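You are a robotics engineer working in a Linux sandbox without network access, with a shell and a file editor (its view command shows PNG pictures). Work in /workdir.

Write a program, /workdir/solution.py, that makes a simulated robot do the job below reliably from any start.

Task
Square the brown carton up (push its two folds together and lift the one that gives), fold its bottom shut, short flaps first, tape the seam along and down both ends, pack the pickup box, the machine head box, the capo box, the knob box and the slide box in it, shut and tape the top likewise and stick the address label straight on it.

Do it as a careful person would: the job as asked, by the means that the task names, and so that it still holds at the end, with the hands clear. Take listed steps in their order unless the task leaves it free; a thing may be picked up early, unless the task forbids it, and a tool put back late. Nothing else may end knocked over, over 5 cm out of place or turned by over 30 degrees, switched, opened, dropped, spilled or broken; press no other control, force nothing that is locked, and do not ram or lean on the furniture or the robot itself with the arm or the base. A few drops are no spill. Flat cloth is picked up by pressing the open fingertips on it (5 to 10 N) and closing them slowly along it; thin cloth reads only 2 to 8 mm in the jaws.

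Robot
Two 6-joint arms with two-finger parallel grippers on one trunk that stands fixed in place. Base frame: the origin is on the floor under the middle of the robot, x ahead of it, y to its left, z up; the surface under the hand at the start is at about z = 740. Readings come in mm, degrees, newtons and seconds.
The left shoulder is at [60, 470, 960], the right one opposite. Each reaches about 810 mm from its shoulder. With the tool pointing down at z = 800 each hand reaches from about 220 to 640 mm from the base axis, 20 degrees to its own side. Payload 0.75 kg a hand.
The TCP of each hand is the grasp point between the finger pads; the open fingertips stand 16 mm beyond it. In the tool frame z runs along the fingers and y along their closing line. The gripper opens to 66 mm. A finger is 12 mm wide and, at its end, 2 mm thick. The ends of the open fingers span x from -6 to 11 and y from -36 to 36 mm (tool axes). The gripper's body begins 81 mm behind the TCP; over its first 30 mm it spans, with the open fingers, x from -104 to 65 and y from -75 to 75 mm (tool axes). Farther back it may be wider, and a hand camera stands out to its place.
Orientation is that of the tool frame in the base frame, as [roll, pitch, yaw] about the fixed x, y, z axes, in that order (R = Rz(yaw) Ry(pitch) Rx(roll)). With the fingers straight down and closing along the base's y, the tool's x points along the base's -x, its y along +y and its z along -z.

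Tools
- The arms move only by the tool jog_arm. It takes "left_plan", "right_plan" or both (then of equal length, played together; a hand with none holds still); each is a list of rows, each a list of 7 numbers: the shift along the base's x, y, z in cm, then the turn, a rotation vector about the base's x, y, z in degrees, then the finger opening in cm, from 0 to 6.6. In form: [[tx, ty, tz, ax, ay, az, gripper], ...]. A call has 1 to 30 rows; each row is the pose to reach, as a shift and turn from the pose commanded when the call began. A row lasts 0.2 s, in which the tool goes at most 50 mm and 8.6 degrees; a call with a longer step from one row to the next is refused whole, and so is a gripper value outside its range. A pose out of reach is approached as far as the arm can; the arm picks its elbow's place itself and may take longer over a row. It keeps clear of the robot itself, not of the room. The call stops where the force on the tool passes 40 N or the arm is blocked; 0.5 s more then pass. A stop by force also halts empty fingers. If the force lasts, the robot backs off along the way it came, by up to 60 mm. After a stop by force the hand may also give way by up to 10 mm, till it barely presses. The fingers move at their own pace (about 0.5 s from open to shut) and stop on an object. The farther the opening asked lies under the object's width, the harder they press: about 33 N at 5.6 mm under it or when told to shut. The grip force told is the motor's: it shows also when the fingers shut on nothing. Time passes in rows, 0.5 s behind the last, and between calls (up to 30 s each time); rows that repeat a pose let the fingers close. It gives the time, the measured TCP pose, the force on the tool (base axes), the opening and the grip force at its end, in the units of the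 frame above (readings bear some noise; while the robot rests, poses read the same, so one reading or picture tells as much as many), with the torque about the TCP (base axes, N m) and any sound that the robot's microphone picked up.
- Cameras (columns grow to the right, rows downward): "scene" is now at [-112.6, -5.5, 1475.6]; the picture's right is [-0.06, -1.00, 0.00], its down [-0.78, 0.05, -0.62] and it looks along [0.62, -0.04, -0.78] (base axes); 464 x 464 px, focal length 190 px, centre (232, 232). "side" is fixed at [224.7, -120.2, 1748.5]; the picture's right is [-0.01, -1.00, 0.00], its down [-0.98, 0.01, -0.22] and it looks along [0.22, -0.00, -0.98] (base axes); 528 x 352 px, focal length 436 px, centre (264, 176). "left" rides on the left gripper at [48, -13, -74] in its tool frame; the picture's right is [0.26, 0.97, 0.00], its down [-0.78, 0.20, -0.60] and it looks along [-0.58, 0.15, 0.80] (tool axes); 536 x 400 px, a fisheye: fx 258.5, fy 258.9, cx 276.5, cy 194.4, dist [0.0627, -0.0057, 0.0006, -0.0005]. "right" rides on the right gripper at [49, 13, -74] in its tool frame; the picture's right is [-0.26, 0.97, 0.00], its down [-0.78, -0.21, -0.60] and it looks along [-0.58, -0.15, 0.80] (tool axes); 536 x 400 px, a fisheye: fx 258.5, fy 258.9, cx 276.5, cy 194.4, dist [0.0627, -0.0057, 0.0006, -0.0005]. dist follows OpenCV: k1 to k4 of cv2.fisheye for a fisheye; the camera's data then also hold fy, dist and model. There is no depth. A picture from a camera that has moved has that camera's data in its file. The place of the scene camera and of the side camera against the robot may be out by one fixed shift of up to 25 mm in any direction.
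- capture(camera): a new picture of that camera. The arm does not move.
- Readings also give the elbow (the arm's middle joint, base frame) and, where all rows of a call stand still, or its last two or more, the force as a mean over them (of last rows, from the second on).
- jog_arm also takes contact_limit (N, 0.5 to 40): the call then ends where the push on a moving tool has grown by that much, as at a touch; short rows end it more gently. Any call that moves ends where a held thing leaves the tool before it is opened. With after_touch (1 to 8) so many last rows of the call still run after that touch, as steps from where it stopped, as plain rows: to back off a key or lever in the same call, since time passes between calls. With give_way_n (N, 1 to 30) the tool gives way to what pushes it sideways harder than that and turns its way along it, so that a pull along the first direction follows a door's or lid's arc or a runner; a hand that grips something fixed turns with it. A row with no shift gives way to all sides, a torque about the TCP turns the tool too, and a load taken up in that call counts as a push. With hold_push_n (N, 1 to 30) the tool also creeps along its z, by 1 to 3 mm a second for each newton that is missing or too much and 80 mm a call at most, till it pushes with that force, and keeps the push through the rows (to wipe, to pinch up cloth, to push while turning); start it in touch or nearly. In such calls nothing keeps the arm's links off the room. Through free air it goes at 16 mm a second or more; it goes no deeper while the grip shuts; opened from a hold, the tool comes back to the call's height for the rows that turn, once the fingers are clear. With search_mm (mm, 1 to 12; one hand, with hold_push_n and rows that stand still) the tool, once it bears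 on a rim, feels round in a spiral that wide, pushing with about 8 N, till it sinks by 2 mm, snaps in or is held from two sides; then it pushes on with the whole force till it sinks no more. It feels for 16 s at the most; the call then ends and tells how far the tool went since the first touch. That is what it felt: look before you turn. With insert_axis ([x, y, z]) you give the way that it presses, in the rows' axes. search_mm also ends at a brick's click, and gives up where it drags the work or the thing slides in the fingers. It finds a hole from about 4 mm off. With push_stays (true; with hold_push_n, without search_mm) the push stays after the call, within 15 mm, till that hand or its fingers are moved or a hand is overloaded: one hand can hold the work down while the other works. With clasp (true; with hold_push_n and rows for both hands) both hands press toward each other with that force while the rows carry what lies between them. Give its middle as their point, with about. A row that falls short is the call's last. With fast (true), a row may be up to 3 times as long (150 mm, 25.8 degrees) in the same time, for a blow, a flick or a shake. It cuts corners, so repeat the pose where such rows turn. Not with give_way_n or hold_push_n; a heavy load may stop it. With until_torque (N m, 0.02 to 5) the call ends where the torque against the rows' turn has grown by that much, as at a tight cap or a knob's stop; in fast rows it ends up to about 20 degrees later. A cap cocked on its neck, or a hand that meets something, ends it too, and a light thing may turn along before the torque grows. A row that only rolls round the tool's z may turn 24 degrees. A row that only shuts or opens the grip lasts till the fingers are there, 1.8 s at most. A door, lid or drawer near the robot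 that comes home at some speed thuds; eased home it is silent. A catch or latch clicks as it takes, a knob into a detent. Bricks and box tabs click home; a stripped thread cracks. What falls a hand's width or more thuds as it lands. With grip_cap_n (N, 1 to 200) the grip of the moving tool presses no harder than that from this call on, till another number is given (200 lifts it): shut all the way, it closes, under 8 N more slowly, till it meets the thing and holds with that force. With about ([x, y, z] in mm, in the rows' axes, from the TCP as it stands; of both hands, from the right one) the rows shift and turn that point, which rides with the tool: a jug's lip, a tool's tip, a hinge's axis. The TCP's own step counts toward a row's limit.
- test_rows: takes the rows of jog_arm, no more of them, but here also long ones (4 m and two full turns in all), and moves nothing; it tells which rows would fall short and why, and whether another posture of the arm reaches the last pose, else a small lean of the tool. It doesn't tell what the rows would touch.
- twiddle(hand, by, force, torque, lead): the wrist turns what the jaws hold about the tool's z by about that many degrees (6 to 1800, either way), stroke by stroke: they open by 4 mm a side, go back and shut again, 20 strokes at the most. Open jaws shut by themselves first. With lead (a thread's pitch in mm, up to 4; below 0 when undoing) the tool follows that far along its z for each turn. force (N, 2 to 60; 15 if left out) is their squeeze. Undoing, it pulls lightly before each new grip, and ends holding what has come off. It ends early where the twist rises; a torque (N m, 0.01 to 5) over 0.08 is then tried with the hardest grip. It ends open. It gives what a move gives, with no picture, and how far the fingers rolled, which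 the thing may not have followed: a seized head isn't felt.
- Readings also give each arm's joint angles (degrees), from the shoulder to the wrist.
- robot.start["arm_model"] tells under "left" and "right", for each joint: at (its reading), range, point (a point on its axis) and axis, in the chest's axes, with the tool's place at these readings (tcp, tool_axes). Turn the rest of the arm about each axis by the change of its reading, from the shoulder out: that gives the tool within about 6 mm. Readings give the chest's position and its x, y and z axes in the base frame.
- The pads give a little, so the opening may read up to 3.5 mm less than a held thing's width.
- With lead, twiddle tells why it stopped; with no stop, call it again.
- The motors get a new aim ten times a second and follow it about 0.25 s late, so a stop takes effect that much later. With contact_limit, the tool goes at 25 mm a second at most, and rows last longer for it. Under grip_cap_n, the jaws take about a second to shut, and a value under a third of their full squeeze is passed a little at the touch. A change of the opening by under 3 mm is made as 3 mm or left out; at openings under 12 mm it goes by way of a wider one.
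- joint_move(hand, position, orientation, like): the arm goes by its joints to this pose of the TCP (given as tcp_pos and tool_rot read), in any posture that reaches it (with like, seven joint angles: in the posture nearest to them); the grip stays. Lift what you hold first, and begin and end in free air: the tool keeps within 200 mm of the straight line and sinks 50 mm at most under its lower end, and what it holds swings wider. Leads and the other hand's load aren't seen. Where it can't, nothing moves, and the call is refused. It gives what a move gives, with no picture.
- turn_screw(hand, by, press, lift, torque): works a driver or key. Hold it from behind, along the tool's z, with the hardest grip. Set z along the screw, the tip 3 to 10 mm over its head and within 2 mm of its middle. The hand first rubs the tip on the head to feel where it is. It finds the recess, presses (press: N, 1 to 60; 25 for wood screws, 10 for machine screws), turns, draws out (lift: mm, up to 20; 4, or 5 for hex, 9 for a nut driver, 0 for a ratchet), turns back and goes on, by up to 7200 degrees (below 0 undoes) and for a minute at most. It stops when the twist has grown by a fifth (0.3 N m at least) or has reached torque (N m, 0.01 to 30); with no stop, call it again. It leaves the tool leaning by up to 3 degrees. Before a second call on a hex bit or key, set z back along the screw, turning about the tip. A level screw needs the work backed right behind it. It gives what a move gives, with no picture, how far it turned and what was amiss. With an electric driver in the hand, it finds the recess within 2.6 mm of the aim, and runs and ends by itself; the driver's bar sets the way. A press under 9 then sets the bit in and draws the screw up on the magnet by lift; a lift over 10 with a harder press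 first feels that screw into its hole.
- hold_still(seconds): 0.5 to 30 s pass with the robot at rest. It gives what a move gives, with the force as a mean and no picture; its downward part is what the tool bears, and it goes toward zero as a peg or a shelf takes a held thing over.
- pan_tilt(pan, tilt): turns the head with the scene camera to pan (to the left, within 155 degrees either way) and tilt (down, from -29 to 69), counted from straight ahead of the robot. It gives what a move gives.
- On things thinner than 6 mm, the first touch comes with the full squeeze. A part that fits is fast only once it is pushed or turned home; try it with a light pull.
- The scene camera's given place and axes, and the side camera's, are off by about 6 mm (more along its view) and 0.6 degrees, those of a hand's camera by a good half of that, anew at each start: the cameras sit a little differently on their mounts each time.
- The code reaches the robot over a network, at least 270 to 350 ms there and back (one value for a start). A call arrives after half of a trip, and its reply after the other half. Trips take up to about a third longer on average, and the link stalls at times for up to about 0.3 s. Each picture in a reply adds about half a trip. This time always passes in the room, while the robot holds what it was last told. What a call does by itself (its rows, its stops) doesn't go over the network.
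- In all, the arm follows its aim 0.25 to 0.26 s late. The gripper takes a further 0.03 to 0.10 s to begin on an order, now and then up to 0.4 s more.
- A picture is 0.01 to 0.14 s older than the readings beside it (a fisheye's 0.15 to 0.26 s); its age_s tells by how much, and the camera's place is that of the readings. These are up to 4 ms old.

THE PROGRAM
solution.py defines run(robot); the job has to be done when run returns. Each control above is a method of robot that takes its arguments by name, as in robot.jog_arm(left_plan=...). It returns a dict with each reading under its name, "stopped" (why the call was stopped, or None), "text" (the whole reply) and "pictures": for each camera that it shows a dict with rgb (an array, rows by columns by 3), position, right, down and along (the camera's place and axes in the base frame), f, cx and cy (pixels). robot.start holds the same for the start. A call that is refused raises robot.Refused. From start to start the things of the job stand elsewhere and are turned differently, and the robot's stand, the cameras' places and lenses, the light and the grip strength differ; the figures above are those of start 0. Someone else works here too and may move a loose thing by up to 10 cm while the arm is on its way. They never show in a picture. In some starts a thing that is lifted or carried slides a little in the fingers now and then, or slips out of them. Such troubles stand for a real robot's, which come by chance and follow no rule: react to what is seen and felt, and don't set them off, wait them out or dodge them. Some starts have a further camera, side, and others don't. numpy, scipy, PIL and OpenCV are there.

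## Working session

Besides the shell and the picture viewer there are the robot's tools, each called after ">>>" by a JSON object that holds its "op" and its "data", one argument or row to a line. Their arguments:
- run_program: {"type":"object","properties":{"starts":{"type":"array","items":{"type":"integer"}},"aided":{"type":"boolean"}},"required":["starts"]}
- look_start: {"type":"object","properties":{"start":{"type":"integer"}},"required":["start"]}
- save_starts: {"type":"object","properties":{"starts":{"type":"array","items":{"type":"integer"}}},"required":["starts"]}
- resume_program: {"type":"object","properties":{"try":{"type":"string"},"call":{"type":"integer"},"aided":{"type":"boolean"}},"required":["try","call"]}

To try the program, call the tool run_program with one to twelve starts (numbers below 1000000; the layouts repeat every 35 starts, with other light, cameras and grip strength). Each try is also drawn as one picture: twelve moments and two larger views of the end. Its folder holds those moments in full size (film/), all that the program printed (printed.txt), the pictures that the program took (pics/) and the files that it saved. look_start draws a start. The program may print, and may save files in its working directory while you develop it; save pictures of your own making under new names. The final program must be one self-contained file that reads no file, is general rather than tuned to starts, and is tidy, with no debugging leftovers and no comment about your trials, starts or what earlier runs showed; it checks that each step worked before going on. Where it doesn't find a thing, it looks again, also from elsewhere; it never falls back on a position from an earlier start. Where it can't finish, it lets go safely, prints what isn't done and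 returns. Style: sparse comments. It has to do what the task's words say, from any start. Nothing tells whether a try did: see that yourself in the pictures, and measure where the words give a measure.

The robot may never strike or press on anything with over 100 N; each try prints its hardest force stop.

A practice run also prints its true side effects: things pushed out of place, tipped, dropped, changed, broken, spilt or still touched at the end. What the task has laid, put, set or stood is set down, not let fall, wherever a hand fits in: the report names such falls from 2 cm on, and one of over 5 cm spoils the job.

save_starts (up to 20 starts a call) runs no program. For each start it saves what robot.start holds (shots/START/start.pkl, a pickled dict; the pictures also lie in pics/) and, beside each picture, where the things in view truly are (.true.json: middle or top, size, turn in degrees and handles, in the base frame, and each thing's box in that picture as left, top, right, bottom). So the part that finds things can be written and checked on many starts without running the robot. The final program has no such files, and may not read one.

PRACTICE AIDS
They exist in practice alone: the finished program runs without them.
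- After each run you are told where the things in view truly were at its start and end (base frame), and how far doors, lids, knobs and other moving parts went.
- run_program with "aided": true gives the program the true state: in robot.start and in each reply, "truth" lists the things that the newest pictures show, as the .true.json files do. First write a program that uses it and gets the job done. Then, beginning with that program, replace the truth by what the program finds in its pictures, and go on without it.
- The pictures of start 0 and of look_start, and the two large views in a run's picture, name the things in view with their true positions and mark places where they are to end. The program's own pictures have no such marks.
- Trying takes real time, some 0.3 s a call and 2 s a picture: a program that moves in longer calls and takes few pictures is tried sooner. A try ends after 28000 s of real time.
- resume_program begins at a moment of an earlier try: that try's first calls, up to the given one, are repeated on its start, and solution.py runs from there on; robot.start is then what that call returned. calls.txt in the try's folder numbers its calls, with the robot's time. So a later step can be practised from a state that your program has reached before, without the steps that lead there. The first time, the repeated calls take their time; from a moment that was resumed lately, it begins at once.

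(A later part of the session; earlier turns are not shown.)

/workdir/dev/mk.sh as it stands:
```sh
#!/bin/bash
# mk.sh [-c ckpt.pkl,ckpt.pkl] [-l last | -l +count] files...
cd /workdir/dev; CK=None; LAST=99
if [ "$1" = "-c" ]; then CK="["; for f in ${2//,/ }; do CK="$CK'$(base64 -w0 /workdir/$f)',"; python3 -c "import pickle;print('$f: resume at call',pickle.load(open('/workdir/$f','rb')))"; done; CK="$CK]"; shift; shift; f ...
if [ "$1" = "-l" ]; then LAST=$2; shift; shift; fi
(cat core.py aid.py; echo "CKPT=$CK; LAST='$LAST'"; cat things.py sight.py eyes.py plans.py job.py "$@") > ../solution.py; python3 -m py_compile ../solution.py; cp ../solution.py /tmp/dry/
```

>>> {"op": "resume_program", "data": {
  "try": "089_start5",
  "call": 403,
  "aided": true
}}

```text
start 5: the program ran to its end; ended at 840 s after 30 calls; force stops 0; side effects: pc carton front bottom is still touched; pc carton left bottom is still touched; pc carton right bottom is still touched; picture: runs/096_start5/film.png
truly, at the start (base frame, mm): brown carton middle [460.0, -280.0, 742.0], turned -90.0 degrees; pickup box middle [329.0, 28.0, 759.0], turned -58.0 degrees; brown carton inside top [415.0, -280.0, 823.0], turned -90.0 degrees; machine head box middle [469.0, 115.0, 756.0], turned -24.0 degrees; capo box middle [329.0, -99.0, 753.0], turned -145.0 degrees; knob box middle [475.0, -88.0, 754.0], turned 3.0 degrees; slide box middle [638.0, -185.0, 756.0], turned 67.0 degrees; address label middle [570.0, 20.0, 815.0], turned -90.0 degrees; brown carton back wall middle [460.0, -440.0, 751.0], turned to 178.0 degrees (shut 90.0, open 0.0); brown carton back bottom flap middle [369.0, -440.0, 751.0], turned to 0.0 degrees (shut 90.0, open 0.0); brown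 carton back top flap middle [551.0, -440.0, 751.0], turned to 0.0 degrees (shut 90.0, open 0.0); brown carton left wall middle [460.0, -240.0, 748.0], turned to 2.0 degrees (shut 90.0, open 0.0); brown carton front bottom flap middle [369.0, -280.0, 742.0], turned to 0.0 degrees (shut 90.0, open 0.0); brown carton left bottom flap middle [373.0, -240.0, 748.0], turned to 0.0 degrees (shut 90.0, open 0.0); brown carton front top flap middle [551.0, -280.0, 742.0], turned to 0.0 degrees (shut 90.0, open 0.0); label feeder middle [596.0, 20.0, 777.0], turned -90.0 degrees
truly, at the end (base frame, mm): brown carton middle [323.0, -224.0, 871.0], turned -55.0 degrees; pickup box middle [381.0, 262.0, 759.0], turned 180.0 degrees; brown carton inside top [390.0, -177.0, 916.0], turned -55.0 degrees; machine head box middle [469.0, 115.0, 756.0], turned -24.0 degrees; capo box middle [380.0, 337.0, 753.0], turned 180.0 degrees; knob box middle [515.0, 186.0, 754.0], turned 120.0 degrees; slide box middle [335.0, 190.0, 756.0], turned 90.0 degrees; address label middle [570.0, 20.0, 815.0], turned -90.0 degrees; brown carton back wall middle [459.0, -133.0, 871.0], turned to 91.0 degrees (shut 90.0, open 0.0); brown carton back bottom flap middle [460.0, -132.0, 963.0], turned to -1.4 degrees (shut 90.0, open 0.0); brown carton left bottom flap middle [344.0, -112.0, 913.0], turned to 97.8 degrees (shut 90.0, open 0.0); brown carton front bottom flap middle [357.0, -201.0, 922.0], turned to 90.6 degrees (shut 90.0, open 0.0); brown carton right bottom flap middle [438.0, -245.0, 914.0], turned to 95.9 degrees (shut 90.0, open 0.0); brown carton left wall middle [322.0, -78.0, 871.0], turned to 89.0 degrees (shut 90.0, open 0.0); brown carton right wall middle [461.0, -279.0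, 871.0], turned to 89.0 degrees (shut 90.0, open 0.0); brown carton back top flap middle [457.0, -135.0, 780.0], turned to 4.2 degrees (shut 90.0, open 0.0)
truly, parts that move: brown carton back wall turns from 90 (shut) to 0 (open) degrees: 178 at the start, 89.3 to 178 on the way, 91 at the end; brown carton back bottom flap turns from 90 (shut) to 0 (open) degrees: 0 at the start, -1.6 to 2.4 on the way, -1.4 at the end; brown carton back top flap turns from 90 (shut) to 0 (open) degrees: 0 at the start, 0 to 4.5 on the way, 4.2 at the end; brown carton left wall turns from 90 (shut) to 0 (open) degrees: 2 at the start, 2 to 90.7 on the way, 89 at the end; brown carton front bottom flap turns from 90 (shut) to 0 (open) degrees: 0 at the start, -3.5 to 90.6 on the way, 90.6 at the end; brown carton left bottom flap turns from 90 (shut) to 0 (open) degrees: 0 at the start, 0 to 97.9 on the way, 97.8 at the end; brown carton front top flap turns from 90 (shut) to 0 (open) degrees: 0 at the start, 0 to 1.5 on the way, 1.2 at the end; brown carton left top flap turns from 90 (shut) to 0 (open) degrees: 0 at the start, 0 to 0 on the way, 0 at the end
TROUBLE 4 end
```

```bash
cd /workdir; cat runs/09[56]*/log.txt | /tmp/f 200 | grep -v "^begin" | head -20
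```

```text
===== 4 fold the bottom shut t 603.9 call 338
 see carton #342 143/6 [ 380.1 -182.4 922. ] -52 S skew 84(83.7) flaps [45. -1. -3. 2.]([44.4, -0.0, -3.0, 0.6]) err[-1.3 -7.7] -1.0
short flaps #348 l e[2.2 0. 7.1] F[ 0.9 -1.1 5.6] w66 r e[ 7.1 -1. 2.2] F[ 2.3 -0.1 5.4] w66 | C[323, -233, 871] yaw-46 tilt90 bbf=-1.5 fbf=-1.5 lbf=84.7 lw=87.6 rbf=87.2 
wedge #349 l e[1. 1. 0.2] F[0.5 0.2 2.1] w66 r e[6.7 0.7 3.3] F[3.8 2.3 7. ] w64 | C[324, -231, 871] yaw-45 tilt90 bbf=-1.5 fbf=-1.5 lbf=93.8 lw=87.6 rbf=95.8 
 see carton #355 76/6 [ 382.8 -185. 922. ] -46 S skew 88(87.6) flaps [88. 87. -3. -0.]([96.1, 98.3, -1.5, -1.5]) err[ 0.1 -9.3] -1.2
near flap #358 l e[ 0.8 -6. 18. ] F[-2.1 -2.3 11.5] w66 r e[ 6. -0.6 -1.5] F[2.3 0.2 3. ] w64 | C[319, -217, 871] yaw-52 tilt90 bbf=-1.4 btf=4.3 fbf=90.5 lbf=95.6 lw=88 rbf=98.1 
===== 4 fold the bottom shut t 762.9 call 403
 see carton #407 142/12 [ 379.6 -181.1 922. ] -53 S skew 84(83.5) flaps [44. 0. -3. 0.]([44.0, 0.0, -3.2, 0.9]) err[-3.7 0.9] 0.2
short flaps #423 l e[2.1 1.6 7.4] F[ 2.5 -1.5 6. ] w66 r e[7.3 0.6 5.9] F[3.8 0.2 8.5] w66 | C[321, -239, 871] yaw-48 tilt90 bbf=-1.6 fbf=-1.5 lbf=84.2 lw=87.5 rbf=84.3 
wedge #424 l e[ 0.9 3.6 -1.1] F[ 1. -0.3 2. ] w66 r e[5.1 2. 4.6] F[0.9 0.1 7.8] w64 | C[323, -236, 871] yaw-48 tilt90 bbf=-1.5 fbf=-1.5 lbf=95.3 lw=87.6 rbf=93.2 
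 see carton #430 80/6 [ 382.9 -183.3 922. ] -48 S skew 88(87.6) flaps [90. 86. -2. -0.]([97.8, 95.9, -1.5, -1.5]) err[-3.2 0.9] 0.2
near flap #433 l e[ 0.7 -7.2 17.9] F[-2.1 -2.9 12.4] w66 r e[ 7.8 1.8 -0.9] F[2.4 1. 2.8] w64 | C[323, -224, 871] yaw-55 tilt90 bbf=-1.4 btf=4.3 fbf=90.6 lbf=97.8 lw=89 rbf=95.8 
```

```bash
cd /workdir/dev; ./mk.sh stub.py
```

```text
(no output)
```

>>> {"op": "run_program", "data": {
  "starts": [11,16,18,19,21,23,25,30],
  "aided": true
}}

```text
start 11: the program ran to its end; ended at 2263 s after 1178 calls; force stops 0; side effects: none; picture: runs/097_start11/film.png
truly, at the start (base frame, mm): brown carton middle [397.0, -192.0, 742.0], turned -68.0 degrees; pickup box middle [425.0, 102.0, 759.0], turned -100.0 degrees; brown carton inside top [356.0, -208.0, 823.0], turned -68.0 degrees; machine head box middle [445.0, 238.0, 756.0], turned -155.0 degrees; capo box middle [347.0, 32.0, 753.0], turned -103.0 degrees; knob box middle [497.0, 52.0, 754.0], turned -84.0 degrees; slide box middle [627.0, -131.0, 756.0], turned 4.0 degrees; address label middle [578.0, 171.0, 815.0], turned -73.0 degrees; brown carton left wall middle [382.0, -155.0, 748.0], turned to 2.0 degrees (shut 90.0, open 0.0); brown carton back wall middle [456.0, -341.0, 751.0], turned to 178.0 degrees (shut 90.0, open 0.0); brown carton front top flap middle [482.0, -158.0, 742.0], turned to 0.0 degrees (shut 90.0, open 0.0); brown carton left top flap middle [463.0, -122.0, 748.0], turned to 0.0 degrees (shut 90.0, open 0.0); brown carton front bottom flap middle [312.0, -226.0, 742.0], turned to 0.0 degrees (shut 90.0, open 0.0); brown carton left bottom flap middle [301.0, -187.0, 748.0], turned to 0.0 degrees (shut 90.0, open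 0.0); brown carton back top flap middle [541.0, -307.0, 751.0], turned to 0.0 degrees (shut 90.0, open 0.0); brown carton back bottom flap middle [371.0, -374.0, 751.0], turned to 0.0 degrees (shut 90.0, open 0.0)
truly, at the end (base frame, mm): brown carton middle [450.0, -109.0, 792.0], turned -53.0 degrees; address label middle [355.0, -187.0, 845.0], turned -142.0 degrees; brown carton left top flap middle [339.0, -96.0, 839.0], turned to 89.9 degrees (shut 90.0, open 0.0); brown carton left wall middle [314.0, -65.0, 792.0], turned to 87.6 degrees (shut 90.0, open 0.0); brown carton right top flap middle [435.0, -227.0, 839.0], turned to 89.9 degrees (shut 90.0, open 0.0); brown carton front top flap middle [418.0, -134.0, 843.0], turned to 90.1 degrees (shut 90.0, open 0.0); red tape gun middle [513.0, -545.0, 769.0], turned 23.0 degrees; brown carton back top flap middle [357.0, -189.0, 843.0], turned to 90.1 degrees (shut 90.0, open 0.0); label feeder middle [603.0, 179.0, 777.0], turned -73.0 degrees; brown carton right wall middle [461.0, -259.0, 792.0], turned to 87.6 degrees (shut 90.0, open 0.0); brown carton back wall middle [324.0, -214.0, 792.0], turned to 92.4 degrees (shut 90.0, open 0.0)
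truly, parts that move: brown carton left wall turns from 90 (shut) to 0 (open) degrees: 2 at the start, 2 to 91.5 on the way, 87.6 at the end; brown carton back wall turns from 90 (shut) to 0 (open) degrees: 178 at the start, 88.5 to 178 on the way, 92.4 at the end; brown carton front top flap turns from 90 (shut) to 0 (open) degrees: 0 at the start, -30.5 to 90.3 on the way, 90.1 at the end; brown carton left top flap turns from 90 (shut) to 0 (open) degrees: 0 at the start, -0.1 to 91.4 on the way, 89.9 at the end; brown carton front bottom flap turns from 90 (shut) to 0 (open) degrees: 0 at the start, -3.6 to 90.4 on the way, 90 at the end; brown carton left bottom flap turns from 90 (shut) to 0 (open) degrees: 0 at the start, 0 to 94.3 on the way, 89.7 at the end; brown carton back top flap turns from 90 (shut) to 0 (open) degrees: 0 at the start, -46.7 to 90.4 on the way, 90.1 at the end; brown carton back bottom flap turns from 90 (shut) to 0 (open) degrees: 0 at the start, -3.6 to 90.3 on the way, 90 at the end
going on with the carton not held: the left arm can't work at [ 412. -104.  992.]
going on with the carton not held: the left arm can't work at [ 412. -101.  992.]
going on with the carton not held: the left arm can't work at [414. -98. 992.]
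not made sure: the tape down the ends

start 16: the program ran to its end; ended at 1595 s after 869 calls; force stops 0; side effects: none; picture: runs/097_start16/film.png
truly, at the start (base frame, mm): brown carton middle [362.0, -279.0, 742.0], turned -58.0 degrees; pickup box middle [339.0, 173.0, 759.0], turned 68.0 degrees; brown carton inside top [324.0, -303.0, 823.0], turned -58.0 degrees; machine head box middle [408.0, 35.0, 756.0], turned -103.0 degrees; capo box middle [307.0, -5.0, 753.0], turned 91.0 degrees; knob box middle [537.0, -139.0, 754.0], turned -70.0 degrees; slide box middle [516.0, 190.0, 756.0], turned 115.0 degrees; address label middle [537.0, 40.0, 815.0], turned -73.0 degrees; brown carton left wall middle [341.0, -245.0, 748.0], turned to 2.0 degrees (shut 90.0, open 0.0); brown carton left bottom flap middle [267.0, -291.0, 748.0], turned to 0.0 degrees (shut 90.0, open 0.0); brown carton left top flap middle [415.0, -199.0, 748.0], turned to 0.0 degrees (shut 90.0, open 0.0); brown carton front bottom flap middle [285.0, -328.0, 742.0], turned to 0.0 degrees (shut 90.0, open 0.0); brown carton front top flap middle [440.0, -231.0, 742.0], turned to 0.0 degrees (shut 90.0, open 0.0); brown carton back wall middle [447.0, -415.0, 751.0], turned to 178.0 degrees (shut 90.0, open 0.0); brown carton back bottom flap middle [369.0, -463.0, 751.0], turned to 0.0 degrees (shut 90.0, open 0.0); brown carton back top flap middle [524.0, -367.0, 751.0], turned to 0.0 degrees (shut 90.0, open 0.0)
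truly, at the end (base frame, mm): brown carton middle [443.0, -123.0, 792.0], turned -52.0 degrees; pickup box middle [412.0, -217.0, 766.0], turned -52.0 degrees; brown carton inside top [379.0, -173.0, 748.0], turned -52.0 degrees; machine head box middle [345.0, -128.0, 763.0], turned -52.0 degrees; capo box middle [344.0, -129.0, 792.0], turned 129.0 degrees; knob box middle [350.0, -134.0, 819.0], turned -52.0 degrees; slide box middle [291.0, -41.0, 756.0], turned -6.0 degrees; address label middle [537.0, 40.0, 815.0], turned -73.0 degrees; brown carton left top flap middle [306.0, -80.0, 880.0], turned to 0.2 degrees (shut 90.0, open 0.0); brown carton left wall middle [306.0, -80.0, 792.0], turned to 87.6 degrees (shut 90.0, open 0.0); brown carton front top flap middle [450.0, -117.0, 883.0], turned to -12.8 degrees (shut 90.0, open 0.0); brown carton back top flap middle [308.0, -238.0, 881.0], turned to -19.5 degrees (shut 90.0, open 0.0); brown carton left bottom flap middle [332.0, -111.0, 745.0], turned to 89.7 degrees (shut 90.0, open 0.0); brown carton back wall middle [319.0, -229.0, 792.0], turned to 92.4 degrees (shut 90.0, open 0.0); brown carton front bottom flap middle [411.0, -148.0, 742.0], turned to 90.0 degrees (shut 90.0, open 0.0); brown carton back bottom flap middle [351.0, -204.0, 742.0], turned to 90.0 degrees (shut 90.0, open 0.0)
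truly, parts that move: brown carton left wall turns from 90 (shut) to 0 (open) degrees: 2 at the start, 2 to 91.6 on the way, 87.6 at the end; brown carton left bottom flap turns from 90 (shut) to 0 (open) degrees: 0 at the start, 0 to 92.4 on the way, 89.7 at the end; brown carton left top flap turns from 90 (shut) to 0 (open) degrees: 0 at the start, 0 to 0.3 on the way, 0.2 at the end; brown carton front bottom flap turns from 90 (shut) to 0 (open) degrees: 0 at the start, -3.1 to 90.3 on the way, 90 at the end; brown carton front top flap turns from 90 (shut) to 0 (open) degrees: 0 at the start, -31.5 to 2 on the way, -12.8 at the end; brown carton back wall turns from 90 (shut) to 0 (open) degrees: 178 at the start, 88.4 to 178 on the way, 92.4 at the end; brown carton back bottom flap turns from 90 (shut) to 0 (open) degrees: 0 at the start, -3.8 to 90.3 on the way, 90 at the end; brown carton back top flap turns from 90 (shut) to 0 (open) degrees: 0 at the start, -44 to 4 on the way, -19.5 at the end
TROUBLE 9 the slide box isn't packed

start 18: the program ran to its end; ended at 1816 s after 936 calls; force stops 0; side effects: none; picture: runs/097_start18/film.png
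truly, at the start (base frame, mm): brown carton middle [480.0, -218.0, 742.0], turned -96.0 degrees; pickup box middle [343.0, 64.0, 759.0], turned 93.0 degrees; brown carton inside top [435.0, -213.0, 823.0], turned -96.0 degrees; machine head box middle [443.0, 165.0, 756.0], turned 88.0 degrees; capo box middle [568.0, -8.0, 753.0], turned -5.0 degrees; knob box middle [441.0, -38.0, 754.0], turned 31.0 degrees; slide box middle [298.0, -227.0, 756.0], turned -113.0 degrees; address label middle [523.0, 93.0, 815.0], turned -88.0 degrees; brown carton back bottom flap middle [371.0, -367.0, 751.0], turned to 0.0 degrees (shut 90.0, open 0.0); label feeder middle [549.0, 93.0, 777.0], turned -88.0 degrees; brown carton back wall middle [462.0, -377.0, 751.0], turned to 178.0 degrees (shut 90.0, open 0.0); brown carton front bottom flap middle [389.0, -208.0, 742.0], turned to 0.0 degrees (shut 90.0, open 0.0); brown carton left bottom flap middle [397.0, -168.0, 748.0], turned to 0.0 degrees (shut 90.0, open 0.0); brown carton left wall middle [484.0, -178.0, 748.0], turned to 2.0 degrees (shut 90.0, open 0.0); brown carton back top flap middle [552.0, -387.0, 751.0], turned to 0.0 degrees (shut 90.0, open 0.0); brown carton front top flap middle [571.0, -228.0, 742.0], turned to 0.0 degrees (shut 90.0, open 0.0)
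truly, at the end (base frame, mm): brown carton middle [302.0, -214.0, 871.0], turned -58.0 degrees; pickup box middle [446.0, 221.0, 759.0], turned 44.0 degrees; brown carton inside top [371.0, -171.0, 916.0], turned -58.0 degrees; machine head box middle [366.0, 260.0, 756.0], turned -61.0 degrees; capo box middle [555.0, 233.0, 753.0], turned -27.0 degrees; knob box middle [291.0, 232.0, 754.0], turned 119.0 degrees; slide box middle [338.0, 351.0, 756.0], turned -61.0 degrees; address label middle [522.0, 93.0, 815.0], turned -88.0 degrees; brown carton back bottom flap middle [444.0, -133.0, 963.0], turned to -0.1 degrees (shut 90.0, open 0.0); brown carton front bottom flap middle [302.0, -214.0, 963.0], turned to -0.6 degrees (shut 90.0, open 0.0); brown carton left bottom flap middle [329.0, -106.0, 916.0], turned to 92.9 degrees (shut 90.0, open 0.0); brown carton right bottom flap middle [438.0, -277.0, 959.0], turned to 0.0 degrees (shut 90.0, open 0.0); brown carton left wall middle [309.0, -70.0, 871.0], turned to 87.6 degrees (shut 90.0, open 0.0); brown carton back wall middle [444.0, -133.0, 871.0], turned to 92.4 degrees (shut 90.0, open 0.0); brown carton right wall middle [438.0, -277.0, 871.0], turned to 87.6 degrees (shut 90.0, open 0.0); brown carton left top flap middle [309.0, -70.0, 784.0], turned to 0.2 degrees (shut 90.0, open 0.0)
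truly, parts that move: brown carton back bottom flap turns from 90 (shut) to 0 (open) degrees: 0 at the start, -4.2 to 1.5 on the way, -0.1 at the end; brown carton back wall turns from 90 (shut) to 0 (open) degrees: 178 at the start, 88.5 to 178 on the way, 92.4 at the end; brown carton front bottom flap turns from 90 (shut) to 0 (open) degrees: 0 at the start, -5.9 to 1.5 on the way, -0.6 at the end; brown carton left bottom flap turns from 90 (shut) to 0 (open) degrees: 0 at the start, 0 to 110.8 on the way, 92.9 at the end; brown carton left wall turns from 90 (shut) to 0 (open) degrees: 2 at the start, 2 to 91.5 on the way, 87.6 at the end; brown carton back top flap turns from 90 (shut) to 0 (open) degrees: 0 at the start, -1 to 3.8 on the way, 0.1 at the end; brown carton front top flap turns from 90 (shut) to 0 (open) degrees: 0 at the start, -14.3 to 1 on the way, 0.1 at the end; brown carton right bottom flap turns from 90 (shut) to 0 (open) degrees: -0 at the start, -0 to 0.1 on the way, 0 at the end
trying again: stopped in row 5 (left hand): the held thing left the tool; the commanded pose is now the measured one
trying again: the machine head box has slipped out
trying again: out of reach
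trying again: out of reach
trying again: out of reach
trying again: out of reach
trying again: out of reach
trying again: out of reach
trying again: out of reach
trying again: the carton isn't to be seen
trying again: the carton isn't to be seen
trying again: the carton isn't to be seen
trying again: a long flap isn't down
trying again: a long flap isn't down
trying again: a long flap isn't down
trying again: a long flap isn't down
trying again: a long flap isn't down
trying again: a long flap isn't down
TROUBLE 4 the flaps don't stay folded

start 19: the program ran to its end; ended at 1869 s after 1009 calls; force stops 0; side effects: none; picture: runs/097_start19/film.png
truly, at the start (base frame, mm): brown carton middle [399.0, -213.0, 742.0], turned -88.0 degrees; pickup box middle [381.0, 262.0, 759.0], turned 104.0 degrees; brown carton inside top [354.0, -215.0, 823.0], turned -88.0 degrees; machine head box middle [350.0, 140.0, 756.0], turned -3.0 degrees; capo box middle [303.0, -13.0, 753.0], turned -75.0 degrees; knob box middle [387.0, -8.0, 754.0], turned 32.0 degrees; slide box middle [544.0, 59.0, 756.0], turned 136.0 degrees; address label middle [524.0, 190.0, 815.0], turned -86.0 degrees; label feeder middle [550.0, 191.0, 777.0], turned -86.0 degrees; brown carton left bottom flap middle [310.0, -176.0, 748.0], turned to 0.0 degrees (shut 90.0, open 0.0); brown carton front bottom flap middle [307.0, -216.0, 742.0], turned to 0.0 degrees (shut 90.0, open 0.0); brown carton left wall middle [397.0, -173.0, 748.0], turned to 2.0 degrees (shut 90.0, open 0.0); brown carton left top flap middle [485.0, -171.0, 748.0], turned to 0.0 degrees (shut 90.0, open 0.0); brown carton front top flap middle [490.0, -211.0, 742.0], turned to 0.0 degrees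 (shut 90.0, open 0.0); brown carton back bottom flap middle [312.0, -376.0, 751.0], turned to 0.0 degrees (shut 90.0, open 0.0); brown carton back wall middle [403.0, -373.0, 751.0], turned to 178.0 degrees (shut 90.0, open 0.0)
truly, at the end (base frame, mm): brown carton middle [429.0, -124.0, 792.0], turned -55.0 degrees; address label middle [332.0, -199.0, 845.0], turned -144.0 degrees; brown carton left top flap middle [319.0, -106.0, 839.0], turned to 89.9 degrees (shut 90.0, open 0.0); brown carton right top flap middle [410.0, -241.0, 839.0], turned to 89.9 degrees (shut 90.0, open 0.0); label feeder middle [550.0, 191.0, 777.0], turned -86.0 degrees; brown carton left wall middle [294.0, -74.0, 792.0], turned to 87.6 degrees (shut 90.0, open 0.0); brown carton back top flap middle [333.0, -200.0, 843.0], turned to 90.2 degrees (shut 90.0, open 0.0); brown carton right wall middle [434.0, -273.0, 792.0], turned to 87.6 degrees (shut 90.0, open 0.0); brown carton front top flap middle [396.0, -147.0, 843.0], turned to 90.0 degrees (shut 90.0, open 0.0); brown carton back wall middle [299.0, -223.0, 792.0], turned to 92.4 degrees (shut 90.0, open 0.0); red tape gun middle [576.0, -543.0, 769.0], turned 9.0 degrees
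truly, parts that move: brown carton left bottom flap turns from 90 (shut) to 0 (open) degrees: 0 at the start, 0 to 91.7 on the way, 89.7 at the end; brown carton front bottom flap turns from 90 (shut) to 0 (open) degrees: 0 at the start, -3.5 to 90.3 on the way, 90 at the end; brown carton left wall turns from 90 (shut) to 0 (open) degrees: 2 at the start, 2 to 91.4 on the way, 87.6 at the end; brown carton left top flap turns from 90 (shut) to 0 (open) degrees: 0 at the start, 0 to 93.6 on the way, 89.9 at the end; brown carton front top flap turns from 90 (shut) to 0 (open) degrees: 0 at the start, -40.6 to 90.3 on the way, 90 at the end; brown carton back bottom flap turns from 90 (shut) to 0 (open) degrees: 0 at the start, -2 to 90.3 on the way, 90 at the end; brown carton back wall turns from 90 (shut) to 0 (open) degrees: 178 at the start, 88.6 to 178 on the way, 92.4 at the end; brown carton back top flap turns from 90 (shut) to 0 (open) degrees: 0 at the start, -36.4 to 90.3 on the way, 90.2 at the end
trying again: stopped in row 5 (left hand): the held thing left the tool; the commanded pose is now the measured one
trying again: the capo box has slipped out
trying again: out of reach

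start 21: the program ran to its end; ended at 2478 s after 1362 calls; force stops 5, the hardest at 57 N; side effects: none; picture: runs/097_start21/film.png
truly, at the start (base frame, mm): brown carton middle [349.0, -101.0, 742.0], turned -87.0 degrees; pickup box middle [286.0, 120.0, 759.0], turned -81.0 degrees; brown carton inside top [305.0, -103.0, 823.0], turned -87.0 degrees; machine head box middle [482.0, 318.0, 756.0], turned 170.0 degrees; capo box middle [396.0, 110.0, 753.0], turned -8.0 degrees; knob box middle [569.0, -86.0, 754.0], turned -155.0 degrees; slide box middle [375.0, 219.0, 756.0], turned 117.0 degrees; address label middle [576.0, 178.0, 815.0], turned -106.0 degrees; brown carton left wall middle [347.0, -61.0, 748.0], turned to 2.0 degrees (shut 90.0, open 0.0); brown carton left bottom flap middle [260.0, -65.0, 748.0], turned to 0.0 degrees (shut 90.0, open 0.0); brown carton left top flap middle [434.0, -56.0, 748.0], turned to 0.0 degrees (shut 90.0, open 0.0); brown carton front bottom flap middle [258.0, -106.0, 742.0], turned to 0.0 degrees (shut 90.0, open 0.0); brown carton front top flap middle [440.0, -96.0, 742.0], turned to 0.0 degrees (shut 90.0, open 0.0); brown carton back wall middle [358.0, -260.0, 751.0], turned to 178.0 degrees (shut 90.0, open 0.0); brown carton back bottom flap middle [266.0, -265.0, 751.0], turned to 0.0 degrees (shut 90.0, open 0.0); brown carton back top flap middle [449.0, -256.0, 751.0], turned to 0.0 degrees (shut 90.0, open 0.0)
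truly, at the end (base frame, mm): brown carton middle [440.0, -114.0, 792.0], turned -53.0 degrees; address label middle [345.0, -194.0, 845.0], turned -142.0 degrees; brown carton left top flap middle [329.0, -100.0, 839.0], turned to 89.9 degrees (shut 90.0, open 0.0); red tape gun middle [440.0, -520.0, 769.0], turned 16.0 degrees; brown carton left wall middle [303.0, -68.0, 792.0], turned to 87.6 degrees (shut 90.0, open 0.0); brown carton right top flap middle [423.0, -232.0, 839.0], turned to 89.9 degrees (shut 90.0, open 0.0); brown carton front top flap middle [407.0, -138.0, 843.0], turned to 90.1 degrees (shut 90.0, open 0.0); brown carton back top flap middle [345.0, -193.0, 843.0], turned to 90.2 degrees (shut 90.0, open 0.0); label feeder middle [601.0, 171.0, 777.0], turned -106.0 degrees; brown carton right wall middle [449.0, -263.0, 792.0], turned to 87.6 degrees (shut 90.0, open 0.0); brown carton back wall middle [313.0, -217.0, 792.0], turned to 92.4 degrees (shut 90.0, open 0.0)
truly, parts that move: brown carton left wall turns from 90 (shut) to 0 (open) degrees: 2 at the start, 2 to 90.9 on the way, 87.6 at the end; brown carton left bottom flap turns from 90 (shut) to 0 (open) degrees: 0 at the start, 0 to 92.2 on the way, 89.7 at the end; brown carton left top flap turns from 90 (shut) to 0 (open) degrees: 0 at the start, 0 to 93.5 on the way, 89.9 at the end; brown carton front bottom flap turns from 90 (shut) to 0 (open) degrees: 0 at the start, -3.6 to 90.4 on the way, 90 at the end; brown carton front top flap turns from 90 (shut) to 0 (open) degrees: 0 at the start, -38.3 to 90.3 on the way, 90.1 at the end; brown carton back wall turns from 90 (shut) to 0 (open) degrees: 178 at the start, 89.1 to 178 on the way, 92.4 at the end; brown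 carton back bottom flap turns from 90 (shut) to 0 (open) degrees: 0 at the start, -5.4 to 90.3 on the way, 90 at the end; brown carton back top flap turns from 90 (shut) to 0 (open) degrees: 0 at the start, -35.5 to 90.3 on the way, 90.2 at the end
trying again: stopped in row 10 (right hand): the force on the tool passed its limit at 41 N (the readings are from after the stop); the commanded pose is now the measured one
trying again: stopped in row 4 (right hand): the force on the tool passed its limit at 57 N (the readings are from after the stop); the commanded pose is now the measured one
trying again: stopped in row 10 (right hand): the force on the tool passed its limit at 46 N (the readings are from after the stop); the commanded pose is now the measured one
trying again: stopped in row 10 (right hand): the force on the tool passed its limit at 40 N (the readings are from after the stop); the commanded pose is now the measured one
trying again: stopped in row 4 (right hand): the force on the tool passed its limit at 40 N (the readings are from after the stop); the commanded pose is now the measured one

start 23: the program ran to its end; ended at 1985 s after 1055 calls; force stops 0; side effects: none; picture: runs/097_start23/film.png
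truly, at the start (base frame, mm): brown carton middle [358.0, -119.0, 742.0], turned -76.0 degrees; pickup box middle [303.0, 216.0, 759.0], turned -33.0 degrees; brown carton inside top [315.0, -129.0, 823.0], turned -76.0 degrees; machine head box middle [442.0, 234.0, 756.0], turned -121.0 degrees; capo box middle [543.0, -36.0, 753.0], turned -17.0 degrees; knob box middle [349.0, 67.0, 754.0], turned -5.0 degrees; slide box middle [404.0, 136.0, 756.0], turned -176.0 degrees; address label middle [569.0, 150.0, 815.0], turned -71.0 degrees; brown carton left wall middle [348.0, -80.0, 748.0], turned to 2.0 degrees (shut 90.0, open 0.0); brown carton left bottom flap middle [263.0, -101.0, 748.0], turned to 0.0 degrees (shut 90.0, open 0.0); brown carton front bottom flap middle [269.0, -141.0, 742.0], turned to 0.0 degrees (shut 90.0, open 0.0); label feeder middle [594.0, 158.0, 777.0], turned -71.0 degrees; brown carton left top flap middle [433.0, -59.0, 748.0], turned to 0.0 degrees (shut 90.0, open 0.0); brown carton back wall middle [396.0, -274.0, 751.0], turned to 178.0 degrees (shut 90.0, open 0.0); brown carton front top flap middle [447.0, -97.0, 742.0], turned to 0.0 degrees (shut 90.0, open 0.0); brown carton back bottom flap middle [307.0, -296.0, 751.0], turned to 0.0 degrees (shut 90.0, open 0.0)
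truly, at the end (base frame, mm): brown carton middle [444.0, -123.0, 792.0], turned -54.0 degrees; address label middle [351.0, -200.0, 845.0], turned -143.0 degrees; brown carton left top flap middle [333.0, -108.0, 839.0], turned to 89.9 degrees (shut 90.0, open 0.0); brown carton right top flap middle [427.0, -241.0, 839.0], turned to 89.9 degrees (shut 90.0, open 0.0); red tape gun middle [449.0, -562.0, 769.0], turned -5.0 degrees; brown carton left wall middle [308.0, -76.0, 792.0], turned to 87.6 degrees (shut 90.0, open 0.0); brown carton back top flap middle [349.0, -201.0, 843.0], turned to 90.2 degrees (shut 90.0, open 0.0); label feeder middle [594.0, 158.0, 777.0], turned -71.0 degrees; brown carton right wall middle [452.0, -273.0, 792.0], turned to 87.6 degrees (shut 90.0, open 0.0); brown carton front top flap middle [411.0, -148.0, 843.0], turned to 90.1 degrees (shut 90.0, open 0.0); brown carton back wall middle [316.0, -226.0, 792.0], turned to 92.4 degrees (shut 90.0, open 0.0)
truly, parts that move: brown carton left wall turns from 90 (shut) to 0 (open) degrees: 2 at the start, 2 to 91.4 on the way, 87.6 at the end; brown carton left bottom flap turns from 90 (shut) to 0 (open) degrees: 0 at the start, 0 to 97.7 on the way, 89.7 at the end; brown carton front bottom flap turns from 90 (shut) to 0 (open) degrees: 0 at the start, -3.3 to 90.3 on the way, 90 at the end; brown carton left top flap turns from 90 (shut) to 0 (open) degrees: 0 at the start, 0 to 93.5 on the way, 89.9 at the end; brown carton back wall turns from 90 (shut) to 0 (open) degrees: 178 at the start, 88.6 to 178 on the way, 92.4 at the end; brown carton front top flap turns from 90 (shut) to 0 (open) degrees: 0 at the start, -32.2 to 90.3 on the way, 90.1 at the end; brown carton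 back bottom flap turns from 90 (shut) to 0 (open) degrees: 0 at the start, -2.7 to 90.3 on the way, 90 at the end; brown carton back top flap turns from 90 (shut) to 0 (open) degrees: 0 at the start, -47.8 to 90.3 on the way, 90.2 at the end

start 25: the program ran to its end; ended at 2256 s after 1168 calls; force stops 0; side effects: none; picture: runs/097_start25/film.png
truly, at the start (base frame, mm): brown carton middle [411.0, -191.0, 742.0], turned -69.0 degrees; pickup box middle [313.0, 223.0, 759.0], turned -87.0 degrees; brown carton inside top [369.0, -208.0, 823.0], turned -69.0 degrees; machine head box middle [409.0, 158.0, 756.0], turned -169.0 degrees; capo box middle [295.0, 84.0, 753.0], turned 176.0 degrees; knob box middle [411.0, 8.0, 754.0], turned 37.0 degrees; slide box middle [550.0, -8.0, 756.0], turned -155.0 degrees; address label middle [533.0, 125.0, 815.0], turned -107.0 degrees; brown carton left bottom flap middle [315.0, -186.0, 748.0], turned to 0.0 degrees (shut 90.0, open 0.0); brown carton left wall middle [396.0, -154.0, 748.0], turned to 2.0 degrees (shut 90.0, open 0.0); brown carton front bottom flap middle [326.0, -225.0, 742.0], turned to 0.0 degrees (shut 90.0, open 0.0); brown carton left top flap middle [478.0, -122.0, 748.0], turned to 0.0 degrees (shut 90.0, open 0.0); brown carton front top flap middle [496.0, -158.0, 742.0], turned to 0.0 degrees (shut 90.0, open 0.0); brown carton back bottom flap middle [384.0, -373.0, 751.0], turned to 0.0 degrees (shut 90.0, open 0.0); brown carton back wall middle [469.0, -340.0, 751.0], turned to 178.0 degrees (shut 90.0, open 0.0); brown carton back top flap middle [554.0, -307.0, 751.0], turned to 0.0 degrees (shut 90.0, open 0.0)
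truly, at the end (base frame, mm): brown carton middle [446.0, -127.0, 792.0], turned -52.0 degrees; address label middle [352.0, -206.0, 845.0], turned -141.0 degrees; brown carton right top flap middle [432.0, -245.0, 839.0], turned to 90.0 degrees (shut 90.0, open 0.0); label feeder middle [558.0, 117.0, 777.0], turned -107.0 degrees; brown carton left top flap middle [334.0, -115.0, 839.0], turned to 90.0 degrees (shut 90.0, open 0.0); red tape gun middle [454.0, -609.0, 769.0], turned 8.0 degrees; brown carton left wall middle [308.0, -84.0, 792.0], turned to 87.6 degrees (shut 90.0, open 0.0); brown carton back top flap middle [353.0, -208.0, 843.0], turned to 90.2 degrees (shut 90.0, open 0.0); brown carton right wall middle [458.0, -276.0, 792.0], turned to 87.6 degrees (shut 90.0, open 0.0); brown carton front top flap middle [413.0, -152.0, 843.0], turned to 90.1 degrees (shut 90.0, open 0.0); brown carton back wall middle [320.0, -232.0, 792.0], turned to 92.4 degrees (shut 90.0, open 0.0)
truly, parts that move: brown carton left bottom flap turns from 90 (shut) to 0 (open) degrees: 0 at the start, 0 to 98.4 on the way, 89.7 at the end; brown carton left wall turns from 90 (shut) to 0 (open) degrees: 2 at the start, 2 to 92.3 on the way, 87.6 at the end; brown carton front bottom flap turns from 90 (shut) to 0 (open) degrees: 0 at the start, -4.6 to 90.5 on the way, 90 at the end; brown carton left top flap turns from 90 (shut) to 0 (open) degrees: 0 at the start, 0 to 93.5 on the way, 90 at the end; brown carton front top flap turns from 90 (shut) to 0 (open) degrees: 0 at the start, -35.9 to 90.3 on the way, 90.1 at the end; brown carton back bottom flap turns from 90 (shut) to 0 (open) degrees: 0 at the start, -2.3 to 90.3 on the way, 90 at the end; brown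 carton back wall turns from 90 (shut) to 0 (open) degrees: 178 at the start, 87.7 to 178 on the way, 92.4 at the end; brown carton back top flap turns from 90 (shut) to 0 (open) degrees: 0 at the start, -38.7 to 90.3 on the way, 90.2 at the end
trying again: out of reach

start 30: the program ran to its end; ended at 1648 s after 782 calls; force stops 2, the hardest at 40 N; side effects: none; picture: runs/097_start30/film.png
truly, at the start (base frame, mm): brown carton middle [372.0, -224.0, 742.0], turned -88.0 degrees; pickup box middle [305.0, 80.0, 759.0], turned -86.0 degrees; brown carton inside top [328.0, -225.0, 823.0], turned -88.0 degrees; machine head box middle [314.0, 172.0, 756.0], turned -175.0 degrees; capo box middle [300.0, -32.0, 753.0], turned 129.0 degrees; knob box middle [492.0, 216.0, 754.0], turned 65.0 degrees; slide box middle [548.0, -181.0, 756.0], turned -85.0 degrees; address label middle [446.0, 59.0, 815.0], turned -113.0 degrees; brown carton back top flap middle [470.0, -380.0, 751.0], turned to 0.0 degrees (shut 90.0, open 0.0); brown carton back wall middle [378.0, -384.0, 751.0], turned to 178.0 degrees (shut 90.0, open 0.0); brown carton front top flap middle [464.0, -220.0, 742.0], turned to 0.0 degrees (shut 90.0, open 0.0); brown carton left top flap middle [458.0, -180.0, 748.0], turned to 0.0 degrees (shut 90.0, open 0.0); brown carton back bottom flap middle [287.0, -387.0, 751.0], turned to 0.0 degrees (shut 90.0, open 0.0); brown carton left wall middle [371.0, -184.0, 748.0], turned to 2.0 degrees (shut 90.0, open 0.0); carton leaflet middle [740.0, -233.0, 873.0], turned -92.0 degrees; brown carton front bottom flap middle [281.0, -227.0, 742.0], turned to 0.0 degrees (shut 90.0, open 0.0)
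truly, at the end (base frame, mm): brown carton middle [383.0, -229.0, 742.0], turned -92.0 degrees; pickup box middle [367.0, 267.0, 765.0], turned -56.0 degrees; brown carton inside top [339.0, -228.0, 823.0], turned -92.0 degrees; machine head box middle [314.0, 172.0, 756.0], turned -175.0 degrees; capo box middle [423.0, 188.0, 753.0], turned 151.0 degrees; knob box middle [492.0, 216.0, 754.0], turned 65.0 degrees; slide box middle [289.0, 275.0, 756.0], turned -120.0 degrees; address label middle [445.0, 68.0, 815.0], turned -118.0 degrees; brown carton left wall middle [385.0, -186.0, 766.0], turned to 15.0 degrees (shut 90.0, open 0.0); brown carton left bottom flap middle [297.0, -183.0, 766.0], turned to -0.3 degrees (shut 90.0, open 0.0); brown carton left top flap middle [472.0, -189.0, 766.0], turned to 0.0 degrees (shut 90.0, open 0.0); label feeder middle [468.0, 56.0, 777.0], turned -118.0 degrees; brown carton front bottom flap middle [292.0, -226.0, 742.0], turned to 0.6 degrees (shut 90.0, open 0.0); brown carton front top flap middle [475.0, -233.0, 742.0], turned to 0.1 degrees (shut 90.0, open 0.0); brown carton right wall middle [377.0, -427.0, 762.0], turned to 15.0 degrees (shut 90.0, open 0.0); brown carton right bottom flap middle [289.0, -424.0, 763.0], turned to 0.2 degrees (shut 90.0, open 0.0)
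truly, parts that move: brown carton back top flap turns from 90 (shut) to 0 (open) degrees: 0 at the start, 0 to 0 on the way, 0 at the end; brown carton back wall turns from 90 (shut) to 0 (open) degrees: 178 at the start, 88.3 to 178 on the way, 165 at the end; brown carton front top flap turns from 90 (shut) to 0 (open) degrees: 0 at the start, 0 to 0.5 on the way, 0.1 at the end; brown carton left top flap turns from 90 (shut) to 0 (open) degrees: 0 at the start, 0 to 0 on the way, 0 at the end; brown carton back bottom flap turns from 90 (shut) to 0 (open) degrees: 0 at the start, 0 to 0 on the way, 0 at the end; brown carton left wall turns from 90 (shut) to 0 (open) degrees: 2 at the start, 2 to 91.7 on the way, 15 at the end; brown carton front bottom flap turns from 90 (shut) to 0 (open) degrees: 0 at the start, 0 to 1.2 on the way, 0.6 at the end; brown carton right wall turns from 90 (shut) to 0 (open) degrees: 2 at the start, 2 to 91.7 on the way, 15 at the end
trying again: stopped in row 5 (left hand): the force on the tool passed its limit at 40 N (the readings are from after the stop); the commanded pose is now the measured one
trying again: the left arm can't work at [394.   0. 829.]
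trying again: stopped in row 18 (left hand): the force on the tool passed its limit at 40 N (the readings are from after the stop); the commanded pose is now the measured one
trying again: the carton has fallen flat
trying again: the carton has fallen flat
trying again: the carton has fallen flat
trying again: the carton has fallen flat
trying again: the carton has fallen flat
trying again: the carton has fallen flat
TROUBLE 2 the carton doesn't square up
```

```bash
cd /workdir; ls runs | tail -12; wc -l dev/*.py; cat /tmp/f; cat dev/mk.sh
```

```text
093_start7
094_start7
095_start7
096_start5
097_start11
097_start16
097_start18
097_start19
097_start21
097_start23
097_start25
097_start30
   116 dev/aid.py
   593 dev/base.py
    24 dev/cam.py
    15 dev/cart.py
     8 dev/ck.py
    22 dev/clasp.py
    35 dev/col.py
   541 dev/core.py
    10 dev/dbg.py
    49 dev/dry.py
   493 dev/eyes.py
    24 dev/f1.py
     6 dev/f2.py
     8 dev/f3.py
    17 dev/f4.py
    19 dev/feas.py
     1 dev/first.py
    52 dev/flap.py
     8 dev/gp.py
    15 dev/gunlib.py
    15 dev/gunpos.py
     4 dev/head.py
   845 dev/job.py
    32 dev/kin.py
    30 dev/lay.py
    48 dev/lib0.py
    13 dev/main.py
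    18 dev/mont.py
    17 dev/moved.py
    12 dev/off.py
    17 dev/ortho.py
    18 dev/pic.py
   268 dev/plans.py
    47 dev/rp.py
   160 dev/sight.py
    52 dev/stub.py
     4 dev/t1.py
     4 dev/t2.py
    12 dev/t3.py
    12 dev/t4.py
     5 dev/t5.py
    29 dev/t6.py
    93 dev/things.py
    15 dev/tidy.py
    10 dev/v1.py
    48 dev/v2.py
    17 dev/v3.py
    21 dev/v4.py
    14 dev/v5.py
    12 dev/v6.py
    21 dev/v7.py
     6 dev/v8.py
    10 dev/v9.py
     4 dev/x1.py
    18 dev/x2.py
     1 dev/x3.py
  4008 total
#!/bin/bash
grep -vE "see (pickup|machine|capo|knob|slide)|begin aim|alt|in the way" | cut -c1-${1:-215} | sed -E 's/ (btf|ltf|ftf|rtf|rbf|fbf|bbf|lbf)=-?0(\.[01])?\b//g; s/  +/ /g; s/ 740\. ?\]/]/; s/ tilt0//'
#!/bin/bash
# mk.sh [-c ckpt.pkl,ckpt.pkl] [-l last | -l +count] files...
cd /workdir/dev; CK=None; LAST=99
if [ "$1" = "-c" ]; then CK="["; for f in ${2//,/ }; do CK="$CK'$(base64 -w0 /workdir/$f)',"; python3 -c "import pickle;print('$f: resume at call',pickle.load(open('/workdir/$f','rb')))"; done; CK="$CK]"; shift; shift; fi
if [ "$1" = "-l" ]; then LAST=$2; shift; shift; fi
(cat core.py aid.py; echo "CKPT=$CK; LAST='$LAST'"; cat things.py sight.py eyes.py plans.py job.py "$@") > ../solution.py; python3 -m py_compile ../solution.py; cp ../solution.py /tmp/dry/
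```

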